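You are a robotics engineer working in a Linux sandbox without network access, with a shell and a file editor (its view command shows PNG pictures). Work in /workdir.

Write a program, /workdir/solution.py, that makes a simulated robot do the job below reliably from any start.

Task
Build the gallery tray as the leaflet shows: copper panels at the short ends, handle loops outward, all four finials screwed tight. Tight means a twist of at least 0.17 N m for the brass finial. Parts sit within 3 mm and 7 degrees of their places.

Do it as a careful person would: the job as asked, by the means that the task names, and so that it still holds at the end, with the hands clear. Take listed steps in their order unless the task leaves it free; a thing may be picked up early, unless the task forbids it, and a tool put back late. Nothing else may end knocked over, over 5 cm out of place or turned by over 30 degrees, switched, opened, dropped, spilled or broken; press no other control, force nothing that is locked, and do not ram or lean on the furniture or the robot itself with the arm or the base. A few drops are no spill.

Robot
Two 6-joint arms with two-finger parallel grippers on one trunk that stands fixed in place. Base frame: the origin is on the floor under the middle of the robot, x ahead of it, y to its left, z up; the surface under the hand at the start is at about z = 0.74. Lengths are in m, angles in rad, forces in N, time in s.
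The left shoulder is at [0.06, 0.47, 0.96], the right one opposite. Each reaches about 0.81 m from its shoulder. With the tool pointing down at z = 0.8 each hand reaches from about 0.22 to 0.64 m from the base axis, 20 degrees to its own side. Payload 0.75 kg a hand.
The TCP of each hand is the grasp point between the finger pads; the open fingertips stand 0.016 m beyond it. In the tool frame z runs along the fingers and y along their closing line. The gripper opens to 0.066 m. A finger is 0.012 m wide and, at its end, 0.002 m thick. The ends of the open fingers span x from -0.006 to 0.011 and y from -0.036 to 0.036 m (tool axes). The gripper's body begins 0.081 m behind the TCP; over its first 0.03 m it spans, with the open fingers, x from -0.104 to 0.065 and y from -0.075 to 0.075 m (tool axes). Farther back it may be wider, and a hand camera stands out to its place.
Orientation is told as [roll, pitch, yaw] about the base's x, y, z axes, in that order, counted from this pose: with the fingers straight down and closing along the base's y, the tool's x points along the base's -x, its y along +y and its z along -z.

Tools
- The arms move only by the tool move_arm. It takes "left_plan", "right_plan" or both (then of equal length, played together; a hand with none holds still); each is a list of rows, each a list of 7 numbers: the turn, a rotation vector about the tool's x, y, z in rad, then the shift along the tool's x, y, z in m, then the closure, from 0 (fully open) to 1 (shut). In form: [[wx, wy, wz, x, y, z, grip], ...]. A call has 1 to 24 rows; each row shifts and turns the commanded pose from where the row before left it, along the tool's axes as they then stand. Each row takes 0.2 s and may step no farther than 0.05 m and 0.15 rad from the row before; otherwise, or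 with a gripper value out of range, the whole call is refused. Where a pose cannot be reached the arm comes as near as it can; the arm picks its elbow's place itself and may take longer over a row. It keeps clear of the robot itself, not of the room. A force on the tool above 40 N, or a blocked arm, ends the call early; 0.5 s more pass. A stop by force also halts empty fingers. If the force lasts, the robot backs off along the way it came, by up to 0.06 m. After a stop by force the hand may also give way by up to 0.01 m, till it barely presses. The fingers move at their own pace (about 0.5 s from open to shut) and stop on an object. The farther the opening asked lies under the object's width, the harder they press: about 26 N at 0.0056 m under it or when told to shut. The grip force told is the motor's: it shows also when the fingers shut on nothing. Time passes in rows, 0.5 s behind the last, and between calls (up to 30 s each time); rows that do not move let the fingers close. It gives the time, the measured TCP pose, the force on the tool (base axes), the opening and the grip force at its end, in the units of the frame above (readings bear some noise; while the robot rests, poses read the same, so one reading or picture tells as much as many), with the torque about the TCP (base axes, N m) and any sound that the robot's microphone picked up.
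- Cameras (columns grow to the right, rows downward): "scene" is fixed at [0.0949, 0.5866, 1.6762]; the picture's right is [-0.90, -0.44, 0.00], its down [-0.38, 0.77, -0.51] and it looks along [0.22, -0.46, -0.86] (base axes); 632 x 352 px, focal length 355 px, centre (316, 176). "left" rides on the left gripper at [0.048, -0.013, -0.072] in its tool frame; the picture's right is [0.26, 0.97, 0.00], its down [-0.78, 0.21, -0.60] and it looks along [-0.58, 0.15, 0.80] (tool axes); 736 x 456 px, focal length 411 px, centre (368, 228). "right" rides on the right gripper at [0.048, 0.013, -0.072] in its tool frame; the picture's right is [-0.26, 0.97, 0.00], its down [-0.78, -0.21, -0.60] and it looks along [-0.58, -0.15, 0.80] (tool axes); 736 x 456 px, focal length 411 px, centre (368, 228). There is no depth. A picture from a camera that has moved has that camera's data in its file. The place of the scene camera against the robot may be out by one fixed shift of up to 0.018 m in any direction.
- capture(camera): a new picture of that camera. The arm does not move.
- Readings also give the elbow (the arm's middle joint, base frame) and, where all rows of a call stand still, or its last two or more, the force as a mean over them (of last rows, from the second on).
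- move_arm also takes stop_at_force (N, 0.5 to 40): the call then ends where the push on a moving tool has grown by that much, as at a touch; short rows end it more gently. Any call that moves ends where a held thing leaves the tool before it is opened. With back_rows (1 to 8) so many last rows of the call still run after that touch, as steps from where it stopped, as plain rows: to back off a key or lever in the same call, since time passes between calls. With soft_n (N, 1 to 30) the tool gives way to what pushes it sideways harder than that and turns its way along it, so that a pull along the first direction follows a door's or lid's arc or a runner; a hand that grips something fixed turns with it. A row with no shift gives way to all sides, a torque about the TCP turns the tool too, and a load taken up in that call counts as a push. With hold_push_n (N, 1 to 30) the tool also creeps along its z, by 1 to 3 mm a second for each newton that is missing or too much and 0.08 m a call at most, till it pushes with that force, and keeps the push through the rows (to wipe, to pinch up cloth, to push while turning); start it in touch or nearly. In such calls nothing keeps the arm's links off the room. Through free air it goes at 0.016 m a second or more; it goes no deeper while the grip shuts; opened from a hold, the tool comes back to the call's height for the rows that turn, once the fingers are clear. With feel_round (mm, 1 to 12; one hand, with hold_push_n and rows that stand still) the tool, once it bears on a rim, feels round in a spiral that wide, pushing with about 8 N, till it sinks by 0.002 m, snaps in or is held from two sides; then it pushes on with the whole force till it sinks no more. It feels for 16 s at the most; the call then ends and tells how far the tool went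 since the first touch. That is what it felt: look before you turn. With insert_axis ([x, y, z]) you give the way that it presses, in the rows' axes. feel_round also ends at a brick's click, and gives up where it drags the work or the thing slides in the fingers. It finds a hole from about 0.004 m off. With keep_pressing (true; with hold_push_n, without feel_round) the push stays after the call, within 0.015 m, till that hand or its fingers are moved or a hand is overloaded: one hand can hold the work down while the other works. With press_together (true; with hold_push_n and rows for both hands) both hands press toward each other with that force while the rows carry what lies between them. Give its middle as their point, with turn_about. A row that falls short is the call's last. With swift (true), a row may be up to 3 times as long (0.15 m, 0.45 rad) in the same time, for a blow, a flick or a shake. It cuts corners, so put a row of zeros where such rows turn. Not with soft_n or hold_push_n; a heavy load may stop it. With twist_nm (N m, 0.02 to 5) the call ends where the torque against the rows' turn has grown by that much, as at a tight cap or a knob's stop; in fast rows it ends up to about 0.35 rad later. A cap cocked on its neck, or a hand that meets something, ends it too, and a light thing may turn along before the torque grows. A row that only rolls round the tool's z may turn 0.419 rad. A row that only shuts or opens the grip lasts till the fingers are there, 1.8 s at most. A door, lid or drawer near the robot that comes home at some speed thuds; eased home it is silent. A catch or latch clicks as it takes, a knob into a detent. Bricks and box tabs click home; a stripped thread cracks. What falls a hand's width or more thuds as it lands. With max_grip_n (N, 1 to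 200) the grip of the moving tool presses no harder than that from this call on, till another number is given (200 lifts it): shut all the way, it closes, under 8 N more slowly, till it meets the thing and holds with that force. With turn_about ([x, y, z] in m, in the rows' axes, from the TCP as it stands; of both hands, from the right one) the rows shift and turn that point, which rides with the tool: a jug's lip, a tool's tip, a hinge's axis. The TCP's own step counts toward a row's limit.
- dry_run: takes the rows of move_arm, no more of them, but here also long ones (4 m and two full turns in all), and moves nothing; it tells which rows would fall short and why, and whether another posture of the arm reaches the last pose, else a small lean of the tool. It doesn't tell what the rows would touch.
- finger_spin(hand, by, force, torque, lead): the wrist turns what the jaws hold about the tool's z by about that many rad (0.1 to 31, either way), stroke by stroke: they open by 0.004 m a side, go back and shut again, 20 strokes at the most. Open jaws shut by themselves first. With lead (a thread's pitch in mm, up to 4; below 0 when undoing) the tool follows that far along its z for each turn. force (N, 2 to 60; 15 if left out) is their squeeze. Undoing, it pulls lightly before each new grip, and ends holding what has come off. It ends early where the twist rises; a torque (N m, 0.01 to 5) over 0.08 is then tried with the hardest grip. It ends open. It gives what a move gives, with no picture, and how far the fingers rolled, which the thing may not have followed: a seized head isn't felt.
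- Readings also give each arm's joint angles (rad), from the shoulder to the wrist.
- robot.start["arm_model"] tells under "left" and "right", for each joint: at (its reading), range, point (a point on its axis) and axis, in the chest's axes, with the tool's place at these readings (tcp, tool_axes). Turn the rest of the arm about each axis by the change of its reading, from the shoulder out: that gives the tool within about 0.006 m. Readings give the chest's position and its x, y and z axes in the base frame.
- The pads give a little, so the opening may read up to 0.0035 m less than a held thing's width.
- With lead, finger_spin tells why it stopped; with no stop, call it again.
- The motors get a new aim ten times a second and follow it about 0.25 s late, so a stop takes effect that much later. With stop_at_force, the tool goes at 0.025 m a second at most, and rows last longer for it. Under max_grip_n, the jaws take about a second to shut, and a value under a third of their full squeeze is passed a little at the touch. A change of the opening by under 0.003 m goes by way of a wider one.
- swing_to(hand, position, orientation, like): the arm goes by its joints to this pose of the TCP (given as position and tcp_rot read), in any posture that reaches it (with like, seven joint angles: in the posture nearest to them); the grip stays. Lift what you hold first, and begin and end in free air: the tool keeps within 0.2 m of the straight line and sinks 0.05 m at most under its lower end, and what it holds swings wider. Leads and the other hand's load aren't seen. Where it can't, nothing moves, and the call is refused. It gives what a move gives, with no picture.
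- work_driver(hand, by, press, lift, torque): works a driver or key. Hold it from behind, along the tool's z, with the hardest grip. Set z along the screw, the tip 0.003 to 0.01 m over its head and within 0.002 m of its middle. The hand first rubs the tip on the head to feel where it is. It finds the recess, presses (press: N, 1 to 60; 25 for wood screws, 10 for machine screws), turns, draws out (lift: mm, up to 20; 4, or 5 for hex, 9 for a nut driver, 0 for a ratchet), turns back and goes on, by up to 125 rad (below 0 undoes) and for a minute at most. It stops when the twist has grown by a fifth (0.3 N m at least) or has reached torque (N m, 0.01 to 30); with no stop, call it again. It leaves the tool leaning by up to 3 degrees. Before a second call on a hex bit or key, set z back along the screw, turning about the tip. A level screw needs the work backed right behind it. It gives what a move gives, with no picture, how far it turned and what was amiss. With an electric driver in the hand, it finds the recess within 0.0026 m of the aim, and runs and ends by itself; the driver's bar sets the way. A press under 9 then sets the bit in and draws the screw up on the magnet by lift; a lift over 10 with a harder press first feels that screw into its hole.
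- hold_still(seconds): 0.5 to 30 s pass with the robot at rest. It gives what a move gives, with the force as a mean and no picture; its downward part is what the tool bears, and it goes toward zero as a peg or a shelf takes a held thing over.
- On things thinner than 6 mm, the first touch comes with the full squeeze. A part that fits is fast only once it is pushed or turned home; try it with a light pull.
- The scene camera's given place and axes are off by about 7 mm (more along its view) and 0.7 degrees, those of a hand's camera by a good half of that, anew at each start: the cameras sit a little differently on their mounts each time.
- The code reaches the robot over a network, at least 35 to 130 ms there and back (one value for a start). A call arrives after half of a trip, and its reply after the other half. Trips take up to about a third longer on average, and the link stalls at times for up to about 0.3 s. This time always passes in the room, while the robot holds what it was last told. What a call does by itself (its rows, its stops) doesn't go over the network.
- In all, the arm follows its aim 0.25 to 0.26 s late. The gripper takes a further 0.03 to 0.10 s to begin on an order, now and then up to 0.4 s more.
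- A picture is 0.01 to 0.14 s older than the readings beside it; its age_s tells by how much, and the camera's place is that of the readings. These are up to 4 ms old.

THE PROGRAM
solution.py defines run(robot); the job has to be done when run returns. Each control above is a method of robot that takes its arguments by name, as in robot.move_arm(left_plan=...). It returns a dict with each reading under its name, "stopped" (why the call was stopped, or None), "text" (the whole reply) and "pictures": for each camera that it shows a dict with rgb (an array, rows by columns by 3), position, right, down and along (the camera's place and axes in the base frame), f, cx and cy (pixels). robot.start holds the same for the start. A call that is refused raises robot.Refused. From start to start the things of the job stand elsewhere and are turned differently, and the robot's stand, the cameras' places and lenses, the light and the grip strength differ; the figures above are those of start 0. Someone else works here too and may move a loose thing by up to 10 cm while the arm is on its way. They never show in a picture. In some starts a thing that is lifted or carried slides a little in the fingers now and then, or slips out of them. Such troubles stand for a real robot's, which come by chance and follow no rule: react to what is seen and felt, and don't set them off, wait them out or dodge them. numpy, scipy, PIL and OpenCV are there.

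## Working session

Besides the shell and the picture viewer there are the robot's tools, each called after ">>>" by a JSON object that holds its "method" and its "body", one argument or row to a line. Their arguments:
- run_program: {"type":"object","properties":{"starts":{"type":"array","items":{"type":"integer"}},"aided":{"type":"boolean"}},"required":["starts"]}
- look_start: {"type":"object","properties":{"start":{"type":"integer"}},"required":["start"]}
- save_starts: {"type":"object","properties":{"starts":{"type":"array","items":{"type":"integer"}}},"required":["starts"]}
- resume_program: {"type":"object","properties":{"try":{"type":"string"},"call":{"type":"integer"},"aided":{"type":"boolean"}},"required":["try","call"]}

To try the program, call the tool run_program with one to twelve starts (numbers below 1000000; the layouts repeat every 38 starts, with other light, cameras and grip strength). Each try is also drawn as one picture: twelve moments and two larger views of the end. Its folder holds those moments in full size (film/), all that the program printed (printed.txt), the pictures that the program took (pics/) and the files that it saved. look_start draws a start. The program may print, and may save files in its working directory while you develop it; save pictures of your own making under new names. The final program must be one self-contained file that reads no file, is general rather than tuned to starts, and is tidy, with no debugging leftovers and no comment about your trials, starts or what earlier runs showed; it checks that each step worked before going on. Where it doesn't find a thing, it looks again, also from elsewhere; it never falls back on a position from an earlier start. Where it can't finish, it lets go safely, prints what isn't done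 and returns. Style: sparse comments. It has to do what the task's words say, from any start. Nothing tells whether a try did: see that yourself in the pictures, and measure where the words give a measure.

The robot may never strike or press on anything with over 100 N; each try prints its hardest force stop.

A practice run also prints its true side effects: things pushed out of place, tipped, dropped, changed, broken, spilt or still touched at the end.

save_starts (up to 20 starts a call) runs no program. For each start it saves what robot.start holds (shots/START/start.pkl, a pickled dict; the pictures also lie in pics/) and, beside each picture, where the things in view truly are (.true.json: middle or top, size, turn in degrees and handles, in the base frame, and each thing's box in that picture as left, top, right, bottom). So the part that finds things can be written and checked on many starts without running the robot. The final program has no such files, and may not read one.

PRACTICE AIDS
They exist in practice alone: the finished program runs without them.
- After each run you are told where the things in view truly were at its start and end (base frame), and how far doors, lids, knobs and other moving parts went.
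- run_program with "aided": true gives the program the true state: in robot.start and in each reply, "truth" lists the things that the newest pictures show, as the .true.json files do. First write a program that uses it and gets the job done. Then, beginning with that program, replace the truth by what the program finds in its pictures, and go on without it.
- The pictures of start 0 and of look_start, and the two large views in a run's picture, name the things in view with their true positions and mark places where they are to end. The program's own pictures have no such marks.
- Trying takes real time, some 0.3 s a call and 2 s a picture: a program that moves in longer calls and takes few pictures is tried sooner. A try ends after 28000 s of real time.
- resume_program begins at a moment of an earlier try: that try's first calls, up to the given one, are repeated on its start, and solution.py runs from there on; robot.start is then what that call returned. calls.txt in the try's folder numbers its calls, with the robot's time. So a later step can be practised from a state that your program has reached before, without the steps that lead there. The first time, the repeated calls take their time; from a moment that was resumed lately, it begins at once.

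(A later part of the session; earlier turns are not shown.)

```bash
cd /workdir && wc -l src/*.py dev/*.py && cat src/10_geom.py src/20_arm.py
```

```text
   150 src/10_geom.py
   205 src/20_arm.py
   185 src/25_shapes.py
   392 src/30_vision.py
   126 src/40_calib.py
   210 src/45_scene.py
   274 src/50_plan.py
   108 src/60_job.py
   113 src/65_see.py
   326 src/70_handle.py
   138 src/80_build.py
    21 dev/cal1.py
    19 dev/cal2.py
    24 dev/cal3.py
    51 dev/cal4.py
     3 dev/dump.py
     2 dev/e10.py
    10 dev/e11.py
    33 dev/e12.py
     9 dev/e13.py
    13 dev/e14.py
    30 dev/e15.py
    27 dev/e16.py
    28 dev/e3.py
    28 dev/e4.py
    12 dev/e4a.py
    44 dev/e5.py
    29 dev/e6.py
    11 dev/e7.py
    16 dev/e8.py
    11 dev/e9.py
     7 dev/ed.py
     7 dev/grid.py
    65 dev/hooks.py
    11 dev/lag.py
    16 dev/lag2.py
     8 dev/lay.py
    68 dev/lib0.py
    37 dev/mock.py
    13 dev/mont.py
    76 dev/off.py
    33 dev/paper.py
    22 dev/parfit.py
    12 dev/plot.py
    18 dev/reach.py
    13 dev/rect.py
    11 dev/show.py
    24 dev/sim.py
    16 dev/stats.py
    12 dev/sv.py
    63 dev/vis0.py
  3180 total
"""Builds the gallery tray with two arms, guided by the hand cameras.

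Poses are 4x4 matrices in the base frame. A part's frame has its origin in the middle of its underside,
x along its length and z up. The tray's frame lies in the middle of its upper face.
"""
import itertools
import time
from collections import namedtuple
from contextlib import contextmanager, suppress
from copy import copy
from functools import cache, cached_property, lru_cache
from operator import itemgetter

import cv2
import numpy as np
from scipy.optimize import linear_sum_assignment
from scipy.spatial.transform import Rotation

cv2.setNumThreads(1)
PI = np.pi
DEG = PI / 180
inv = np.linalg.inv
norm = np.linalg.norm
first = itemgetter(0)


class Failed(Exception):
    """A step did not work."""


# ---------------------------------------------------------------- geometry

def rot_x(a):
    c, s = np.cos(a), np.sin(a)
    return np.array([[1, 0, 0], [0, c, -s], [0, s, c]])


def rot_y(a):
    c, s = np.cos(a), np.sin(a)
    return np.array([[c, 0, s], [0, 1, 0], [-s, 0, c]])


def rot_z(a):
    c, s = np.cos(a), np.sin(a)
    return np.array([[c, -s, 0], [s, c, 0], [0, 0, 1]])


def rot(vector):
    return cv2.Rodrigues(np.array(vector, float))[0]


def rotvec(T):
    return Rotation.from_matrix(T[:3, :3]).as_rotvec()


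def angle(A, B):
    return np.arccos(np.clip(((A[:3, :3] * B[:3, :3]).sum() - 1) / 2, -1, 1))


def pose(R=np.eye(3), p=(0, 0, 0)):
    T = np.eye(4)
    T[:3, :3], T[:3, 3] = R, p
    return T


def shift(x=0, y=0, z=0):
    return pose(p=(x, y, z))


def flat(x, y, z, yaw):
    return pose(rot_z(yaw), (x, y, z))


def twist(v):
    return pose(rot(v[:3]), v[3:])


def twists(rows):
    out = np.tile(np.eye(4), (len(rows), 1, 1))
    out[:, :3, :3], out[:, :3, 3] = Rotation.from_rotvec(rows[:, :3]).as_matrix(), rows[:, 3:]
    return out


def untwist(T):
    return np.r_[rotvec(T), T[:3, 3]]


def apply(T, points):
    return np.asarray(points, float) @ T[:3, :3].T + T[:3, 3]


def yaw_of(T):
    return np.arctan2(T[1, 0], T[0, 0])


def wrap(a, period=2 * PI):
    return (a + period / 2) % period - period / 2


def blend(A, B, u):
    return pose(A[:3, :3] @ rot(u * rotvec(inv(A) @ B)), A[:3, 3] + u * (B - A)[:3, 3])


def apart(A, B):
    return norm((A - B)[:3, 3])


# ---------------------------------------------------------------- kinematics

DOWN = np.diag([-1.0, 1.0, -1.0])
UPPER_ARM = np.array([0.06, 0, 0.3])
FOREARM, HAND = 0.3, 0.1997
REACH = 0.594
Q_MIN = np.array([-2.0, -1.5, 0.3, -2.0, 0.3, -2.95])
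Q_MAX = np.array([2.0, 1.2, 2.95, 2.0, 2.12, 2.95])


def tool(p, yaw=0, tilt=0, roll=0):
    """Fingers down at p, leaning by tilt towards the direction yaw, which the camera faces."""
    return pose(rot_z(yaw) @ rot_y(-tilt) @ rot_x(roll) @ DOWN, p)


def forward(shoulder, q):
    upper = rot_z(q[0]) @ rot_y(q[1])
    fore = upper @ rot_y(q[2])
    R = fore @ rot_z(q[3]) @ rot_y(q[4]) @ rot_z(q[5])
    return pose(R, shoulder + upper @ UPPER_ARM + fore[:, 2] * FOREARM + R[:, 2] * HAND)


def inverse(shoulder, T):
    w = T[:3, 3] - HAND * T[:3, 2] - shoulder
    a, b = norm(UPPER_ARM), FOREARM
    d = np.clip(norm(w), 0.05, a + b - 1e-6)
    waist, slope = np.arctan2(w[1], w[0]), np.arctan2(norm(w[:2]), w[2])
    upper = slope - np.arccos((a * a + d * d - b * b) / (2 * a * d)) - np.arctan2(UPPER_ARM[0], UPPER_ARM[2])
    fore = slope + np.arccos((b * b + d * d - a * a) / (2 * b * d))
    M = (rot_z(waist) @ rot_y(fore)).T @ T[:3, :3]
    return np.array([waist, upper, fore - upper, np.arctan2(M[1, 2], M[0, 2]),
                     np.arccos(np.clip(M[2, 2], -1, 1)), np.arctan2(M[2, 1], -M[2, 0])])


def gravity(q):
    """Rough torque of the arm's own weight on each joint."""
    fore = rot_y(q[1] + q[2])
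    rolled = fore @ rot_z(q[3])
    elbow = (rot_y(q[1]) @ UPPER_ARM)[0]
    hand = rolled @ rot_y(q[4]) @ rot_z(q[5]) @ [-0.01, 0, 0.09]
    wrist = 7.35 * np.array([-hand[1], hand[0], 0])
    at_elbow = wrist[1] + 3.53 * fore[0, 2]
    return np.array([0, at_elbow + 19.8 * elbow, at_elbow, wrist @ fore[:, 2], wrist @ rolled[:, 1], 0])


# ---------------------------------------------------------------- arms

SAG = np.array([0, -0.0025, -0.0025, -0.010, -0.006, 0])
FRICTION = np.array([0.0022, 0.0145, 0.0075, 0.0024, 0.003, 0.0024])
REVERSAL = np.array([0.0015, 0.003, 0.003, 0.0015, 0.0015, 0.0015])
OPEN = 0.066


class Arm:
    """One arm. Its methods take true poses and allow for calibration, sag and friction."""

    def __init__(self, robot, name):
        self.robot, self.name = robot, name
        self.side = 1 if name == "left" else -1
        start = robot.start
        self.shoulder = np.round(np.add(start["arm_model"][name]["point"][1], start["chest position"]), 3)
        self.read(start)
        data = start["pictures"][name]
        self.mount = pose((inv(self.reading) @ camera_pose(data))[:3, :3], (0.04835, -0.0128 * self.side, -0.07235))
        self.camera_bias = data["position"] - (self.reading @ self.mount)[:3, 3]
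        self.lens = data["f"], np.array([data["cx"], data["cy"]]) - 0.5, np.array(np.shape(data["rgb"])[1::-1])
        self.calibrate(np.zeros(18))
        self.aim = self.reading
        self.goal = self.q
        self.trend = np.zeros(6)
        self.trim = np.zeros(6)
        self.grip = 0.0
        self.part = self.grasp = self.hold = self.first_hold = None
        self.in_step = False
        self.setbacks = []

    def calibrate(self, errors):
        """Takes six joint offsets, the twist of the arm's foot and the twist of its camera."""
        self.offsets = errors[:6]
        self.foot = shift(*self.shoulder) @ twist(errors[6:12]) @ shift(*-self.shoulder)
        self.to_foot = inv(self.foot)
        self.eye = self.mount @ twist(errors[12:])

    def read(self, reply):
        n = self.name
        R = Rotation.from_euler("xyz", reply[n + "_tcp_rot"]).as_matrix() @ DOWN
        self.reading = pose(R, reply[n + "_position"])
        self.q = inverse(self.shoulder, self.reading)
        self.gap = reply[n + "_finger_gap"]
        self.force = np.array(reply[n + "_ft_force"])
        self.twist = -np.dot(reply[n + "_torque"], R[:, 2])
        self.reply = reply

    def true_pose(self, q):
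        return self.foot @ forward(self.shoulder, q + self.offsets)

    @property
    def tcp(self):
        return self.true_pose(self.q)

    def motors(self, T):
        return inverse(self.shoulder, self.to_foot @ T) - self.offsets

    def stretch(self, T):
        return norm((self.to_foot @ T)[:3] @ [0, 0, -HAND, 1] - self.shoulder)

    def reaches(self, T, spare=0.0):
        if not 0.13 < self.stretch(T) < REACH - spare:
            return False
        q = self.motors(T)
        return bool((q > Q_MIN).all() and (q < Q_MAX).all())

    def command(self, q):
        self.trend = np.clip(self.trend + (q - self.goal) / REVERSAL, -1, 1)
        self.goal = q
        ask = q + SAG * gravity(q) + FRICTION * self.trend + self.trim
        return forward(self.shoulder, np.clip(ask, Q_MIN - 0.07, Q_MAX + [0, 0.02, 0.07, 0.07, 0.07, 0.07]))

    def send(self, aims):
        rows = []
        for T in aims:
            n = int(max(apart(self.aim, T) / 0.0495, angle(self.aim, T) / 0.149)) + 1
            for step in [blend(self.aim, T, (i + 1) / n) for i in range(n)]:
                rows.append([*untwist(inv(self.aim) @ step).tolist(), float(self.grip)])
                self.aim = step
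        for i in range(0, len(rows), 24):
            self.read(self.robot.move_arm(**{self.name + "_plan": rows[i:i + 24]}))
            if self.reply["stopped"]:
                break
        if self.reply["stopped"] or apart(self.tcp, self.true_pose(self.goal)) > 0.03:
            self.lose_step()
            raise Failed(self.reply["stopped"] or f"the {self.name} arm fell short")
        if "out of reach" in self.reply["text"]:
            self.lose_step()

    def lose_step(self):
        self.aim, self.goal, self.in_step = self.reading, self.q, False
        self.trend, self.trim = np.zeros(6), -SAG * gravity(self.q)

    def get_in_step(self, T=None):
        """An absolute move in free air, after which the commanded pose is known again."""
        self.trim = self.trim / 2 * self.in_step
        aim = self.command(self.goal if T is None else self.motors(T))
        turn = Rotation.from_matrix(aim[:3, :3] @ DOWN).as_euler("xyz")
        try:
            self.read(self.robot.swing_to(hand=self.name, position=aim[:3, 3].tolist(), orientation=turn.tolist(),
                                          like=self.reply[self.name + "_joint angles"]))
            self.aim, self.in_step = aim, True
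        except self.robot.Refused:
            self.send([aim])

    def follow(self, poses):
        self.send([self.command(self.motors(T)) for T in poses])

    def line(self, T, step=0.02, start=None):
        A = self.true_pose(self.goal) if start is None else start
        n = int(max(apart(A, T) / step, angle(A, T) / 0.12)) + 1
        return [blend(A, T, (i + 1) / n) for i in range(n)]

    def move(self, T, step=0.02):
        self.follow(self.line(T, step))

    def arc(self, A, B):
        """Poses from A to B by way of the joints, never lower than the straight line."""
        a, b = self.motors(A), self.motors(B)
        path, last = [], A
        for u in np.linspace(0, 1, 241)[1:-1]:
            T = self.true_pose(a + u * (b - a))
            T[2, 3] = max(T[2, 3], A[2, 3] + u * (B[2, 3] - A[2, 3]))
            if apart(last, T) > 0.035 or angle(last, T) > 0.115:
                path.append(T)
                last = T
        return path + [B]

    def ease(self, T, step=0.01):
        """A short move in free air; what it misses by trims the moves that follow."""
        poses, self.goal = self.line(T, step), self.q
        self.follow(poses)
        self.trim = np.clip(self.trim + 0.35 * (self.goal - self.q), -0.012, 0.012)
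        log('    ease', (self.tcp - T)[:3, 3] * 1e3, (self.q - self.goal) * 1e3, self.trim * 1e3)

    def drag(self, step):
        """A slow move against friction; what the joints lag by is added to their aim."""
        trim, poses = self.trim, self.line(shift(*step) @ self.true_pose(self.goal), 0.003)
        for T in poses:
            self.follow([T])
            log('    drag', (self.tcp - T)[:3, 3] * 1e3, self.trim * 1e3, self.force)
            if norm(self.force) > 30:
                break
            self.trim = np.clip(self.trim + 0.6 * (self.goal - self.q), -0.08, 0.08)
        self.trim, self.goal = trim, self.q
        self.follow([self.tcp])

    def spread(self, gap):
        """Sets the opening for the next move."""
        self.grip = float(np.clip(1 - gap / OPEN, 0, 1))

    def fingers(self, gap):
        self.spread(gap)
        self.send([self.aim])

    def holds(self):
        return max(0.001, self.grasp.width - 0.0035) < self.gap < self.grasp.width + 0.002

    def check_grip(self):
        if not self.holds():
            raise Failed(f"the {self.part.shape.name} is not in the fingers")

    def seize(self, part, grasp, T):
        """Shuts the fingers on the part at T; it lines up with the pads."""
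        self.fingers(0)
        miss = untwist(inv(self.tcp) @ T @ grasp.pose)
        log('    gap', self.gap * 1e3, miss * 1e3)
        self.part, self.grasp = part, grasp
        self.hold = self.first_hold = twist(miss * [0, 1, 0, 1, 0, 1]) @ inv(grasp.pose)
        self.check_grip()

    def release(self):
        self.part = None
        self.fingers(max(self.grasp.opening, self.gap + 0.006))

    @contextmanager
    def attempt(self, T):
        """Notes where a step fails, so that later plans shun that pose. A slip says nothing against it."""
        loaded = self.part
        try:
            yield
        except Failed:
            if not loaded or self.holds():
                self.setbacks.append(T)
            raise

    def roll(self, turn, step=0.41, **limits):
        """Sets the fingers, then turns the last joint alone; returns why it was stopped, if it was."""
        n = int(np.ceil(abs(turn) / step))
        rows = [[0, 0, float(turn) / n if i else 0, 0, 0, 0, self.grip] for i in range(n + 1)]
        self.read(self.robot.move_arm(**{self.name + "_plan": rows}, **limits))
        self.aim, self.goal = self.aim @ flat(0, 0, 0, turn), self.goal + np.r_[0, 0, 0, 0, 0, turn]
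        if self.reply["stopped"]:
            self.lose_step()
        return self.reply["stopped"]

    def look(self):
        time.sleep(0.35)  # lets the arm come to rest
        data = self.robot.capture(camera=self.name)["pictures"][self.name]
        self.reading = shift(*-self.camera_bias) @ camera_pose(data) @ inv(self.mount)
        self.q = inverse(self.shoulder, self.reading)
        return Picture(data, self)
```

```bash
cd /workdir && cat src/25_shapes.py src/30_vision.py
```

```text
# ---------------------------------------------------------------- shapes
# They are drawn in mm. An edge sample is a row of: point, direction, the normals of the two faces that meet
# there, a radius if it is the outline of a round rod, and 1 if it is a painted line.

MM = 0.001
TABLE = 0.74
FLOOR = 0.010
X, Y, Z = np.eye(3)
CUBE = np.array(list(itertools.product((-1, 1), repeat=3)))
SQUARE = CUBE[::2] * [1, 1, 0]


def samples(points, along, faces, radius=0, line=0):
    out = np.zeros((len(points), 14))
    out[:, :3], out[:, 3:6], out[:, 6:9], out[:, 9:12], out[:, 12:] = points * MM, along, *faces, (radius * MM, line)
    return out


def segment(a, b, faces=(Z, Z), step=2.5, **kind):
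    a, b = np.array(a, float), np.array(b, float)
    n = max(1, round(norm(b - a) / step))
    return samples(a + np.outer((np.arange(n) + 0.5) / n, b - a), (b - a) / norm(b - a), faces, **kind)


def ring(centre, r, faces=(0, 0), start=0, sweep=2 * PI, step=2.5, **kind):
    """A level circle; its faces are given by their normals' angles from the vertical."""
    n = max(4, round(sweep * r / step))
    a = start + sweep * (np.arange(n) + 0.5) / n
    out = np.c_[np.cos(a), np.sin(a), 0 * a]
    normals = [out * np.sin(f * DEG) + Z * np.cos(f * DEG) for f in faces]
    return samples(np.add(centre, r * out), np.cross(Z, out), normals, **kind)


def rod(a, b, radius):
    return np.vstack([segment(a, b, (9 * Z, -9 * Z), radius=s * radius) for s in (1, -1)])


def moved(T, edges):
    turned = (edges[:, 3:12].reshape(-1, 3) @ T[:3, :3].T).reshape(-1, 9)
    return np.c_[apply(T, edges[:, :3]), turned, edges[:, 12:]]


def around(count, *edges):
    return np.vstack([moved(flat(0, 0, 0, 2 * PI * k / count), np.vstack(edges)) for k in range(count)])


def upside_down(height):
    return pose(rot_x(PI), (0, 0, height * MM))


def both_ways_up(height, *edges):
    return np.vstack([*edges, moved(upside_down(height), np.vstack(edges))])


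def slab(a, b, low, high, step=2.5):
    top = around(2, segment((1 - a, b, high), (a - 1, b, high), (Z, Y), step),
                 segment((a, 1 - b, high), (a, b - 1, high), (Z, X), step / 2))
    upright = [segment((a, s * b, low + 1), (a, s * b, high - 1), (X, s * Y), step) for s in (1, -1)]
    return np.vstack([both_ways_up(low + high, top), around(2, *upright)])


def box(a, b, low, high, x=0, y=0):
    """A box is a pose and its half sizes."""
    return shift(x * MM, y * MM, (low + high) / 2 * MM), np.array([a, b, (high - low) / 2]) * MM


def grid(xs, ys, zs):
    return np.array(list(itertools.product(xs, ys, zs))) * MM


class Shape:
    """Edges to fit, points that show its colour, boxes that it fills, and the poses in which it looks the same."""

    def __init__(self, name, colour, edges, marks, boxes, turns=2, height=None):
        self.name, self.colour, self.edges, self.marks, self.boxes = name, colour, edges, marks, boxes
        self.sharp_edges = edges[edges[:, 12] == 0]
        self.alike = [flat(0, 0, 0, 2 * PI * k / turns) for k in range(turns)]
        if height:
            self.alike += [S @ upside_down(height) for S in self.alike]
        self.corners = np.vstack([apply(T, CUBE * half) for T, half in boxes])
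        self.middle = (self.corners.max(0) + self.corners.min(0)) / 2
        self.half = self.corners.max(0) - self.middle

    def solid(self, T):
        return [(T @ B, half) for B, half in self.boxes]

    def heights(self, T):
        z = apply(T, self.corners)[:, 2]
        return z.min(), z.max()

    def coloured(self, poses):
        """Which marks show the colour. Steel does so only on top; its sides mirror the table."""
        up = poses[..., 2, :3] @ np.trunc((self.marks - self.middle) / self.half * 1.01).T
        return (up > up.max(-1, keepdims=True) - 0.01) | (self.colour != "steel")

    def marks_at(self, T):
        return self.marks[self.coloured(T)]


def post_shape():
    end = [segment((4.4, -3.5, 40), (4.4, 3.5, 40), step=1.5), segment((5.4, -2, 40), (5.4, 2, 40), step=2)]
    sides = [segment((10, 10, 2), (10, 10, 38), (X, Y), 4)]
    for s in (1, -1):
        end += [segment((9.4, s * 3, 40), (9.4, s * 9, 40), (Z, X), 1.5),
                segment((6, s * 2.7, 40), (9, s * 2.7, 40), step=1.5)]
        sides.append(segment((10, s * 2.1, 2), (10, s * 2.1, 38), (X, X), 5))
    edges = around(4, both_ways_up(40, *end), *sides)
    side = grid((-10, 10), (-6, 6), (4, 15, 25, 36))
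    marks = np.vstack([grid((-7, -4.8, 4.8, 7), (-6.5, 6.5), (0, 40)), side, side[:, [1, 0, 2]]])
    return Shape("post", "steel", edges, marks, [box(10, 10, 0, 40)], 4, 40)


def panel_shape(metal):
    a = np.arange(8) * PI / 4
    along = np.c_[-3.9 * np.sin(a), 2.1 * np.cos(a), 0 * a]
    petal = samples(np.c_[7.9 + 3.9 * np.cos(a), 2.1 * np.sin(a), 0 * a], along / norm(along, axis=1)[:, None], (Z, Z))
    flower = around(8, moved(flat(0, 0, 0, PI / 8), petal))
    face = [moved(pose(rot_x(PI / 2), np.array([x, -1.5, 19.5]) * MM), flower) for x in (-37.5, -12.5, 12.5, 37.5)]
    marks = np.vstack([grid(range(-52, 53, 13), [0], [36]), grid((-52, 52), [0], (4, 14, 25))])
    shape = Shape(metal + " panel", metal, slab(56, 1.5, 0, 39), marks, [box(56, 1.5, 0, 39)], 2, 39)
    shape.flowers = around(2, *face)
    return shape


def rail_shape():
    holes = [ring((x, 0, z), r, step=2) for x in (-125, 0, 125) for r, z in ((4.5, 9), (3.5, 8))]
    return Shape("rail", "wood", np.vstack([slab(137, 11, 0, 8.4, 6), both_ways_up(9, *holes)]),
                 grid(np.linspace(-133, 133, 12), (-7, 7), [9]), [box(137, 11, 0, 9)], 2, 9)


def handle_shape():
    loop = [rod((s * 35, 15, 12.3), (s * 34.5, 30, 15.5), 2.9) for s in (1, -1)]
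    loop.append(rod((-18, 46.8, 19.3), (18, 46.8, 19.3), 2.9))
    holes = [ring((x, 0, 13), 3.6, step=1.2) for x in (-62.5, 62.5)]
    marks = np.vstack([grid(np.linspace(-70, 70, 6), (-8, 8), [13]), grid((-35, 35), (19, 24, 29), [14.5]),
                       grid(np.linspace(-18, 18, 6), [46.8], [19.3])])
    boxes = [box(74.5, 12, 9, 13), box(50, 10, 0, 9), box(33, 2.5, 17, 22, y=47)]
    boxes += [box(2.5, 16, 11, 20, x, 28) for x in (-35, 35)]
    return Shape("handle", "brass", np.vstack([slab(74.4, 11.8, 9.2, 13, 4), *loop, *holes]), marks, boxes, 1)


def finial_shape():
    knurl = around(16, segment((11.6, 0, 1), (11.6, 0, 11), (0.16 * X, 0.16 * X)))  # short normals: seen side on only
    onion = [segment((0, 0, z - 1), (0, 0, z + 1), (0.17 * n, -0.17 * n), 1, radius=s * r)
             for z, r in ((17, 8.8), (19, 7.6), (21, 5.8), (23, 3.6), (25, 1.9)) for n in (X, Y) for s in (1, -1)]
    edges = np.vstack([ring((0, 0, 0), 11.4, (90, 180), step=1.5), ring((0, 0, 11.3), 11.8, (0, 90), step=1.5),
                       ring((0, 0, 16.8), 7.6, step=1.5, radius=1.5), ring((0, 0, 28), 0.9, step=0.7),
                       rod((0, 0, 1), (0, 0, 11), 11.9), knurl, *onion])
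    marks = np.vstack([ring((0, 0, z), r, step=8)[:, :3] for z, r in ((2, 9.5), (11, 9.5), (24, 0.5))])
    return Shape("finial", "brass", edges, marks, [box(10, 10, 0, 12), box(7, 7, 12, 20), box(2, 2, 20, 28)], 12)


def tray_shape():
    line = {"line": 1, "step": 3}
    frame = around(2, segment((-108, 47, 0), (108, 47, 0), **line), segment((108, -47, 0), (108, 47, 0), **line))
    scales = [ring((53 + 8 * k, (j - (5 - k) / 2) * 13, 0), 6.4, start=-1.15, sweep=2.3, line=1, step=4)
              for k in range(6) for j in range(6 - k)]
    rim = around(2, segment((-127, 82.1, -0.2), (127, 82.1, -0.2)), segment((144.7, -64, -0.2), (144.7, 64, -0.2)),
                 *[ring((s * 126.7, 64.1, -0.2), 18, start=(1 - s) * PI / 4, sweep=PI / 2) for s in (1, -1)])
    studs, boxes = [], [box(147, 84.5, -10, 0)]
    for x, y in STUDS:
        top = 65 if x else 47.5
        stud = np.vstack([around(4, segment((3.2, 3.2, 1), (3.2, 3.2, 37), (X, Y))),
                          rod((0, 0, 40), (0, 0, top - 2), 2.7)])
        studs.append(moved(shift(x * MM, y * MM), stud))
        boxes.append(box(2.8, 2.8, 0, top, x, y))
    inlay = np.vstack([frame, around(2, *scales)] + [ring((0, 0, 0), r, **line) for r in (47, 20, 16.9)])
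    shape = Shape("tray", None, np.vstack([inlay, rim, *studs]), None, boxes)
    shape.inlay, shape.border = inlay, np.vstack([frame, rim[::2]])
    return shape


STUDS = [(x, y) for x in (-125, 0, 125) for y in (-62.5, 62.5)]
TRAY, POST, RAIL, HANDLE, FINIAL = tray_shape(), post_shape(), rail_shape(), handle_shape(), finial_shape()
BRASS, COPPER = panel_shape("brass"), panel_shape("copper")

# Two convex pieces of a finger; y counts outward from its pad.
FINGER = [np.array(piece) * MM for piece in (
    [(8.5, 0, 16.5), (8.5, 2, 16.5), (-2, 0, 16.5), (-2, 2, 16.5), (15, 3, -27), (15, 20, -27), (-32, 5, -42),
     (-32, 24, -42), (5, 4, -55), (5, 26, -55), (-25, 4, -58)],
    [(x, y, z) for x, z, inner, outer in ((15, -27, 3, 20), (20.5, -35, 4.5, 24), (23.5, -43, 5, 27), (23, -51, 5.5, 27),
                                          (19, -57, 5.5, 27), (8, -75, 6, 27), (-10, -75, 6, 27))
     for y in (inner, outer)])]


# ---------------------------------------------------------------- pictures

RANDOM = np.random.default_rng(0)


def camera_pose(data):
    U, _, V = np.linalg.svd(np.c_[data["right"], data["down"], data["along"]])
    return pose(U @ V, data["position"])


def in_boxes(points, boxes):
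    """The points in the frame of each box, and the boxes' half sizes."""
    poses, halves = (np.array(column) for column in zip(*boxes))
    return (points - poses[:, None, :3, 3]) @ poses[:, :3, :3], halves[:, None]


class View:
    """What an arm's camera has before it at the joint readings q."""

    def __init__(self, arm, q):
        self.arm, self.q, self.gap = arm, q, arm.gap
        self.f, self.centre, self.size = arm.lens
        self.place()

    def place(self):
        self.tcp = self.arm.true_pose(self.q)
        self.camera = self.tcp @ self.arm.eye
        self.to_camera = inv(self.camera)

    def project(self, P):
        return P[..., :2] / np.maximum(P[..., 2:], 0.005) * self.f + self.centre

    def pixels(self, points):
        return self.project(apply(self.to_camera, points))

    def at(self, image, uv):
        u, v = (np.clip(uv[..., i] + 0.5, 0, self.size[i] - 1).astype(int) for i in (0, 1))
        return image[v, u]

    def rays(self, uv):
        return np.c_[(uv - self.centre) / self.f, np.ones(len(uv))] @ self.camera[:3, :3].T

    @cached_property
    def clear(self):
        """Where the fingers leave the view free."""
        mask = np.pad(np.ones(self.size[::-1] - 2, np.uint8), 1)
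        for side, piece in itertools.product((1, -1), FINGER):
            uv = self.pixels(apply(self.tcp, (piece + Y * self.gap / 2) * [1, side, 1]))
            cv2.fillConvexPoly(mask, cv2.convexHull(uv.astype(np.int32)), 0)
        return cv2.erode(mask, np.ones((7, 7), np.uint8)) > 0

    def shows(self, points):
        return self.at(self.clear, self.pixels(points))

    def covered(self, boxes):
        mask = np.zeros(self.size[::-1], np.uint8)
        for T, half in boxes:
            cv2.fillConvexPoly(mask, cv2.convexHull(self.pixels(apply(T, CUBE * half)).astype(np.int32)), 1)
        return cv2.dilate(mask, np.ones((5, 5), np.uint8)) > 0

    def hidden(self, points, boxes):
        if not boxes:
            return np.zeros(len(points), bool)
        local, half = in_boxes(np.vstack([points, self.camera[:3, 3]]), boxes)
        ray = local[:, -1:] - local[:, :-1] + 1e-9
        ray /= norm(ray, axis=2, keepdims=True)
        middle, span = -local[:, :-1] / ray, (half - 0.0003) / np.abs(ray)
        enter, leave = (middle - span).max(2), (middle + span).min(2)
        return ((enter > 0) & (enter < leave)).any(0)


class Picture(View):
    def __init__(self, data, arm):
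        super().__init__(arm, arm.q)
        self.rgb = np.asarray(data["rgb"])

    @property
    @lru_cache(3)
    def soft(self):
        return cv2.GaussianBlur(self.rgb.astype(np.float32), (0, 0), 0.7)

    @property
    @lru_cache(4)
    def colours(self):
        light = np.log(self.soft + 6)
        red, blue = (light[..., i] - light[..., 1] for i in (0, 2))
        grey = (np.abs(red) < 0.13) & (np.abs(blue + 0.06) < 0.19)
        glare = self.soft[..., :2].min(2) > 235
        copper = (blue < -0.25) & (red + 0.3 * blue > 0.12)
        return {"steel": grey & (self.soft[..., 1] > 45),
                "paper": grey & (self.soft[..., 1] > 120),
                "wood": (red > 0.06) & (red + 1.2 * blue > 0) & (blue > -0.3),
                "brass": (blue < -0.4) & (red > -0.2) & ~copper | glare,
                "copper": copper,
                "white": cv2.erode(self.rgb.min(2), np.ones((5, 5), np.uint8)) > 150}

    def patches(self, colour):
        """Where a colour shows, less the wide grey areas and the tray's inlay, which pass for steel."""
        mask = self.colours[colour]
        if colour != "steel":
            return cv2.morphologyEx(mask.astype(np.uint8), cv2.MORPH_CLOSE, np.ones((5, 5))) > 0
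        light = self.soft[..., 1]
        solid = cv2.morphologyEx(light, cv2.MORPH_OPEN, np.ones((6, 6)))
        grey = cv2.dilate((mask | (light < 50)).astype(np.uint8), np.ones((5, 5)))
        return mask & (solid > np.maximum(0.6 * light, 1.3 * cv2.morphologyEx(light * grey, cv2.MORPH_OPEN, np.ones((61, 61)))))

    @property
    @lru_cache(3)
    def thin_edges(self):
        """Strength and doubled direction of each colour step, as a complex number."""
        gx, gy = (cv2.Sobel(self.soft, -1, i, 1 - i) for i in (1, 0))
        doubled = ((gx + 1j * gy) ** 2).sum(2)
        thin = cv2.Canny(gx.astype(np.int16), gy.astype(np.int16), 14, 24, L2gradient=True) > 0
        return (doubled / (np.abs(doubled) + 50 ** 2) * (thin & self.clear)).astype(np.complex64)

    @lru_cache(4)
    def field(self, blur):
        both = cv2.GaussianBlur(np.dstack([self.thin_edges.real, self.thin_edges.imag]), (0, 0), blur) * blur * 2.5
        return both / np.maximum(1, np.hypot(both[..., :1], both[..., 1:])) ** 0.7

    def from_above(self, image, frame, half, cell):
        """The image laid on the frame's xy plane; rows run along y and columns along x."""
        K = np.array([[self.f, 0, self.centre[0]], [0, self.f, self.centre[1]], [0, 0, 1]])
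        cells = np.array([[cell, 0, -half[0]], [0, cell, -half[1]], [0, 0, 1]])
        H = K @ (self.to_camera @ frame)[:3, [0, 1, 3]] @ cells
        w, h = (int(round(2 * v / cell)) + 1 for v in half)
        out = cv2.warpPerspective(image, H, (w, h), flags=cv2.INTER_LINEAR | cv2.WARP_INVERSE_MAP)
        out[H[2, 0] * np.arange(w) + H[2, 1] * np.arange(h)[:, None] + H[2, 2] < 0.02] = 0
        return out


# ---------------------------------------------------------------- fitting shapes to pictures

def facing(pic, T, edges, boxes=()):
    """The edge samples that the camera could see on a shape at T, with rods moved out to their outlines."""
    view = apply(inv(T), pic.camera[:3, 3]) - edges[:, :3]
    aside = np.cross(edges[:, 3:6], view)
    edges = np.c_[edges[:, :3] + aside / norm(aside, axis=1)[:, None] * edges[:, 12:13], edges[:, 3:]]
    edges = edges[np.maximum(*[(edges[:, i:i + 3] * view).sum(1) for i in (6, 9)]) > 0.12 * norm(view, axis=1)]
    return edges[~pic.hidden(apply(T, edges[:, :3]), boxes)]


def nearest_edge(pic, uv, normal, radius, lines):
    """Signed pixels from each sample to the nearest bright line or colour step across it."""
    offsets = np.arange(-radius - 3, radius + 4)
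    across = uv[:, None] + normal[:, None] * offsets[:, None]
    along = (normal[:, ::-1] * [1, -1])[:, None]
    P = sum(cv2.remap(pic.soft, (across + k * along).astype(np.float32), None, cv2.INTER_LINEAR,
                      borderMode=cv2.BORDER_REPLICATE) for k in (-1, 0, 1)) / 3
    grey, lines = P.min(2), lines[:, None] > 0
    s = np.where(lines, grey[:, 2:-2] - (grey[:, :-4] + grey[:, 4:]) / 2, norm(P[:, 3:-1] - P[:, 1:-3], axis=2))
    strong = np.where(lines, grey[:, 3:-3] - np.maximum(grey[:, :-6], grey[:, 6:]) > 12,
                      s[:, 1:-1] > np.maximum(9, 0.25 * s.max(1, keepdims=True)))
    peak = strong & (s[:, 1:-1] >= s[:, :-2]) & (s[:, 1:-1] > s[:, 2:])
    d = offsets[3:-3] + (s[:, 2:] - s[:, :-2]) / 2 / np.maximum(2 * s[:, 1:-1] - s[:, 2:] - s[:, :-2], 1e-6)
    d = np.where(peak, d, 1e3)
    return d[np.arange(len(d)), np.abs(d).argmin(1)]


def edge_misses(pic, T, edges, radius, frame):
    """Pixel misses of the samples in view, and their rates under a twist of the shape about the frame."""
    C, F = pic.to_camera @ T, pic.to_camera @ frame
    edges = edges[pic.shows(apply(T, edges[:, :3]))]
    if not len(edges):
        return np.zeros(0), np.zeros((0, 6))
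    P = apply(C, edges[:, :3])
    uv = pic.project(P)
    along = pic.project(P + 1e-4 * edges[:, 3:6] @ C[:3, :3].T) - uv
    normal = along[:, ::-1] * [1, -1] / (norm(along, axis=1)[:, None] + 1e-12)
    rate = np.c_[normal, -(normal * P[:, :2]).sum(1) / P[:, 2]] * pic.f / P[:, 2:] @ F[:3, :3]
    d = nearest_edge(pic, uv, normal, int(np.ceil(radius)), edges[:, 13])
    return d, np.c_[np.cross(apply(inv(F), P), rate), rate]


class Fit:
    """Least squares fit of each picture's edges from the pose T on; the spread bounds the twist about the frame."""

    def __init__(self, edges, T, frame, spread, radii=(3, 2, 1.5, 1.5), x=np.zeros(6)):
        rest = inv(frame) @ T
        for radius in radii:
            now = frame @ twist(x)
            d, J = map(np.concatenate, zip(*[edge_misses(pic, now @ rest, edges[pic], radius, now) for pic in edges]))
            w = np.clip(1 - (d / radius) ** 2, 0, 1) ** 2
            self.information = J.T @ (J * w[:, None]) + np.diag(1 / spread ** 2)
            x = untwist(twist(x) @ twist(np.linalg.solve(self.information, J.T @ (w * d) - x / spread ** 2)))
        self.x, self.pose = x, frame @ twist(x) @ rest
        self.doubt = np.sqrt(np.diag(inv(self.information)))
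        self.count = int((np.abs(d) < 0.8).sum())
        self.match = self.count / (len(d) + 3)
        self.surplus = self.count - len(d) / 3
        self.seen = len(d) / max(1, sum(map(len, edges.values())))


def edge_scores(pic, poses, edges, blur):
    """How well the picture's edges bear out each of many poses."""
    C = (pic.to_camera @ poses).astype(np.float32)
    edges = edges.astype(np.float32)
    turn = C[:, :3, :3].transpose(0, 2, 1)
    P, along = edges[:, :3] @ turn + C[:, None, :3, 3], edges[:, 3:6] @ turn
    eye = -(C[:, None, :3, 3] @ C[:, :3, :3])[:, 0]
    front = np.maximum(*[eye @ n.T - (n * edges[:, :3]).sum(1) for n in (edges[:, 6:9], edges[:, 9:12])])
    front = front > 0.11 * norm(eye, axis=1)[:, None]
    du, dv = (along[..., i] * P[..., 2] - P[..., i] * along[..., 2] for i in (0, 1))
    uv = pic.project(P)
    found = pic.at(pic.field(blur), uv)
    agree = (found[..., 0] * (dv * dv - du * du) - 2 * found[..., 1] * du * dv) / (du * du + dv * dv + 1e-12)
    return (np.where(pic.at(pic.clear, uv), agree, 0.25) * front).sum(1) / (front.sum(1) + 1)


def mark_pixels(pic, poses, marks):
    C = (pic.to_camera @ poses).astype(np.float32)
    return pic.project(marks.astype(np.float32) @ C[:, :3, :3].transpose(0, 2, 1) + C[:, None, :3, 3])


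def colour_scores(pic, poses, shape, marks):
    """The share of the marks in view that show the shape's colour, for each of many poses."""
    uv = mark_pixels(pic, poses, marks)
    clear = pic.at(pic.clear, uv)
    return (pic.at(pic.colours[shape.colour], uv) & clear).sum(1) / (clear.sum(1) + 0.7)


def search(pic, T, edges, frame, spread, blurs=(3, 3, 1.5, 1.5), count=300):
    """The twist about the frame that lays the edges best, by a narrowing random search."""
    edges, best = edges[RANDOM.permutation(len(edges))[:160]], np.zeros((1, 6))
    for i, blur in enumerate(blurs):
        x = np.vstack([best, best[np.arange(count) % len(best)] + RANDOM.normal(size=(count, 6)) * spread * 0.42 ** i])
        scores = edge_scores(pic, frame @ twists(x) @ (inv(frame) @ T), edges, blur) - 0.004 * ((x / spread) ** 2).sum(1)
        best = x[np.argsort(-scores)[:5]]
    return best[0]


def refit(pic, T, edges, frame, spread):
    """A fit from T itself, unless a search round it finds a clearly better one."""
    edges = edges[pic.shows(apply(T, edges[:, :3]))]
    near = Fit({pic: edges}, T, frame, spread)
    if len(edges) < 15:
        return near
    far = Fit({pic: edges}, T, frame, spread, x=search(pic, T, edges, frame, spread))
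    return far if far.count > 1.08 * near.count + 2 else near


def level_frame(shape, T):
    """An upright frame in the middle of a part, with x along its length."""
    axis = T[:3, np.argmax(shape.half * norm(T[:2, :3], axis=0))]
    return flat(*apply(T, shape.middle), np.arctan2(axis[1], axis[0]))


def locate(pic, shape, T, boxes, play=0.004, lengthwise=1):
    """Fits a resting part near T; None where the picture shows too little of it."""
    frame, boxes = level_frame(shape, T), list(boxes)
    turn = 1e-5 if shape is FINIAL and T[2, 2] > 0.9 else min(0.4, play / shape.half.max())
    spread = np.array([1e-5, 1e-5, turn, play * lengthwise, play, 1e-6])
    edges = facing(pic, T, shape.edges, boxes + shape.solid(T))
    if len(edges) < 15:
        return None
    starts = T, frame @ twist(search(pic, T, edges, frame, spread)) @ inv(frame) @ T
    spread[5] = 0.0005
    near, far = (Fit({pic: facing(pic, S, shape.edges, boxes + shape.solid(S))}, S, level_frame(shape, S), spread)
                 for S in starts)
    fit = far if far.count > 1.04 * near.count + 2 else near
    marks = shape.marks_at(T)
    marks = marks[~pic.hidden(apply(fit.pose, marks), boxes)]
    fit.colour = colour_scores(pic, fit.pose[None], shape, marks)[0]
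    return fit if fit.count > 20 else None


def blobs(pic, shape, mask, level):
    """The pixels of the mask, each with a weight that is 0 where its patch is too small or large for the shape."""
    mask = cv2.morphologyEx((mask & pic.clear).astype(np.uint8), cv2.MORPH_OPEN, np.ones((2, 2)))
    _, labels, stats, _ = cv2.connectedComponentsWithStats(mask)
    v, u = np.nonzero(mask)
    area, rays = stats[labels[v, u], 4], pic.rays(np.c_[u, v])
    depth = (level - pic.camera[2, 3]) / np.minimum(rays[:, 2], -1e-3)
    return rays, (area > 12) * (area * (depth / pic.f) ** 2 < 8 * shape.half.max() ** 2) * (depth < 0.5) / np.sqrt(area)


def colour_guesses(pic, shape, mask, poses):
    """Spins the poses at random and slides each till one of its marks is on a pixel of the mask."""
    rays, weight = blobs(pic, shape, mask, poses[:, 2, 3].mean())
    if not weight.any():
        return poses[:0]
    rays = rays[RANDOM.choice(len(rays), len(poses), p=weight / weight.sum())]
    poses = twists(RANDOM.uniform(0, 2 * PI, (len(poses), 1)) * np.eye(6)[2]) @ poses
    chances = shape.coloured(poses) * RANDOM.random((len(poses), len(shape.marks)))
    marks = (poses[:, :3, :3] @ shape.marks[chances.argmax(1), :, None])[..., 0] + poses[:, :3, 3]
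    poses[:, :3, 3] += pic.camera[:3, 3] + rays * (marks[:, 2:] - pic.camera[2, 3]) / rays[:, 2:] - marks
    return poses


def detect(pic, shape, mask, rest, boxes, allowed):
    """All parts of a shape that rest, as in the pose rest, where allowed(middles) lets them."""
    poses = np.tile(rest, (4000 if shape.half.max() < 0.03 else 30000, 1, 1))
    poses = colour_guesses(pic, shape, mask, poses)
    poses = poses[allowed(poses[:, :3] @ np.r_[shape.middle, 1])]
    scores = colour_scores(pic, poses, shape, shape.marks_at(rest))
    order = np.argsort(-scores)[:min(1500, (scores > 0.6).sum())]
    scores = scores[order] + edge_scores(pic, poses[order], RANDOM.permutation(shape.sharp_edges)[:120], 3)
    poses, found = poses[order][np.argsort(-scores)][:(scores > 0.9).sum()], []
    for _ in range(12):
        if not len(poses):
            break
        fit = locate(pic, shape, poses[0], boxes, 0.003, 1 + shape.half.max() / 0.04)
        middles = poses[:, :3] @ np.r_[shape.middle, 1]
        keep = norm(middles - middles[0], axis=1) > 0.008
        if fit and fit.match > 0.5 and fit.colour > 0.6 and not any(overlap(shape, fit.pose, other.pose) for other in found):
            found.append(fit)
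            keep &= (np.abs(apply(inv(fit.pose), middles) - shape.middle) > 1.5 * shape.half + 0.008).any(1)
        poses = poses[keep]
    return found


def overlap(shape, A, B):
    return (np.abs(apply(inv(A) @ B, shape.middle) - shape.middle) < 1.2 * shape.half + 0.008).all()


def find_tumbled(shape, rests, leaning, hints, boxes):
    """The best fit to several pictures of a part that lies as in one of the rests, or leans from there; or None.

    The hints tell for each picture where it shows the part's colour.
    """
    edges, centre = RANDOM.permutation(shape.sharp_edges)[:120], shift(*shape.middle)
    levers = np.hypot(np.roll(shape.half, 1), np.roll(shape.half, 2))
    spread = np.r_[np.minimum(1 / levers, 45), np.maximum(shape.half / 0.03, 1)] * MM
    poses = RANDOM.choice(rests, 10000)
    if leaning:
        poses = twists(RANDOM.normal(size=(len(poses), 6)) * 0.45) @ poses
        lowest = (poses[:, 2:3, :3] @ shape.corners.T).min(2)
        poses[:, :3, 3] = Z * (TABLE + RANDOM.exponential(0.02, lowest.shape) - lowest)
    else:
        spread *= np.maximum(0.01, np.r_[rests[0][2, :3] ** 2, 1 - rests[0][2, :3] ** 2])

    def colour(poses, blur):
        shown = shape.coloured(poses)
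        found = sum(pic.at(cv2.GaussianBlur(hint, (0, 0), blur), mark_pixels(pic, poses, shape.marks))
                    for pic, hint in hints.items())
        return (found * shown).sum(1) / shown.sum(1) / len(hints)

    def score(poses, blur):
        return colour(poses, blur / 2) + sum(edge_scores(pic, poses, edges, blur) for pic in hints) / len(hints)

    poses = np.concatenate([colour_guesses(pic, shape, hint > 0.9, poses) for pic, hint in hints.items()])
    if not len(poses):
        return None
    poses = poses[np.argsort(0.2 * RANDOM.random(len(poses)) - colour(poses, 1.5))[:4000]]
    scores = score(poses, 3)
    for keep, step in (120, 4), (80, 3), (60, 3), (40, 2), (30, 2), (20, 1.5), (12, 1), (12, 0.6):
        steps = RANDOM.normal(size=(2000 // keep, 6)) * spread * np.linspace(0, step, 2000 // keep)[:, None]
        tries = poses[np.argsort(-scores)[:keep], None] @ (centre @ twists(steps) @ inv(centre))
        scores = score(tries.reshape(-1, 4, 4), 3 if keep > 40 else 1.5).reshape(keep, -1)
        poses, scores = tries[np.arange(keep), scores.argmax(1)], scores.max(1)
    fits = [Fit({pic: facing(pic, T, shape.edges, boxes + shape.solid(T)) for pic in hints}, T, T @ centre, 3 * spread)
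            for T in poses if shape.heights(T)[0] > TABLE - 0.005]
    for fit in fits:
        fit.worth = fit.surplus * colour(fit.pose[None], 0.7)[0] * (1 if leaning else 1.15)
    return max(fits, key=lambda fit: fit.worth, default=None)


def without_mean(image, weight):
    blurred, share = (cv2.GaussianBlur(v, (0, 0), 12) for v in (image * weight, weight))
    return (image - blurred / (share + 1e-3)) * weight


@cache
def flower_pattern():
    """The openings in a panel's face, in cells of 0.4 mm."""
    x, z = np.meshgrid(np.arange(-165, 166) * 0.4, np.arange(-70, 71) * 0.4)
    w = x % 25 - 12.5 + 1j * z
    w = np.abs(w) * np.exp(1j * (np.angle(w) % (PI / 4) - PI / 8))
    petals = ((np.hypot((w.real - 7.9) / 3.9, w.imag / 2.1) < 1) & (np.abs(x) < 50)).astype(np.float32)
    return without_mean(cv2.GaussianBlur(petals, (0, 0), 1), np.ones_like(petals))


def match_flowers(pic, T, turn):
    """Slides and turns a panel in its own plane till its flowers match: the score, the pose, and a point in view."""
    side = np.sign(apply(inv(T), pic.camera[:3, 3])[1])
    face, half, cell = T @ pose(rot_x(-PI / 2), (0, 0.0015 * side, 0.0195)), np.array([0.066, 0.028]), 0.0004
    light = pic.from_above(np.log(pic.soft + 15), face, half, cell)
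    clear = cv2.erode(pic.from_above(pic.clear.astype(np.float32), face, half, cell), np.ones((5, 5))) > 0.99
    if clear[35:105].sum() < 500:
        return 0, T, T[:3, 3]
    change = norm(light - np.median(light[35:105][clear[35:105]], 0), axis=2)
    seen = without_mean(change / (change + 0.25), clear.astype(np.float32))
    pivot, pattern, found = np.array([np.median(np.nonzero(clear)[1]), 70]), flower_pattern(), []
    about = face @ shift(*pivot * cell - half)
    for a in np.arange(-turn, turn + 0.001, 0.015):
        turned = cv2.warpAffine(pattern, cv2.getRotationMatrix2D(pivot, -a / DEG, 1), pattern.shape[::-1])
        _, score, _, where = cv2.minMaxLoc(cv2.matchTemplate(np.pad(seen, 28), turned, cv2.TM_CCORR))
        found.append((score * (1 - 0.5 * min(abs(a), 0.05)), flat(*np.subtract(where, 28) * cell, 0, a)))
    score, step = max(found, key=lambda f: f[0])
    return score / norm(seen) / norm(pattern * clear), about @ step @ inv(about) @ T, about[:3, 3]
```

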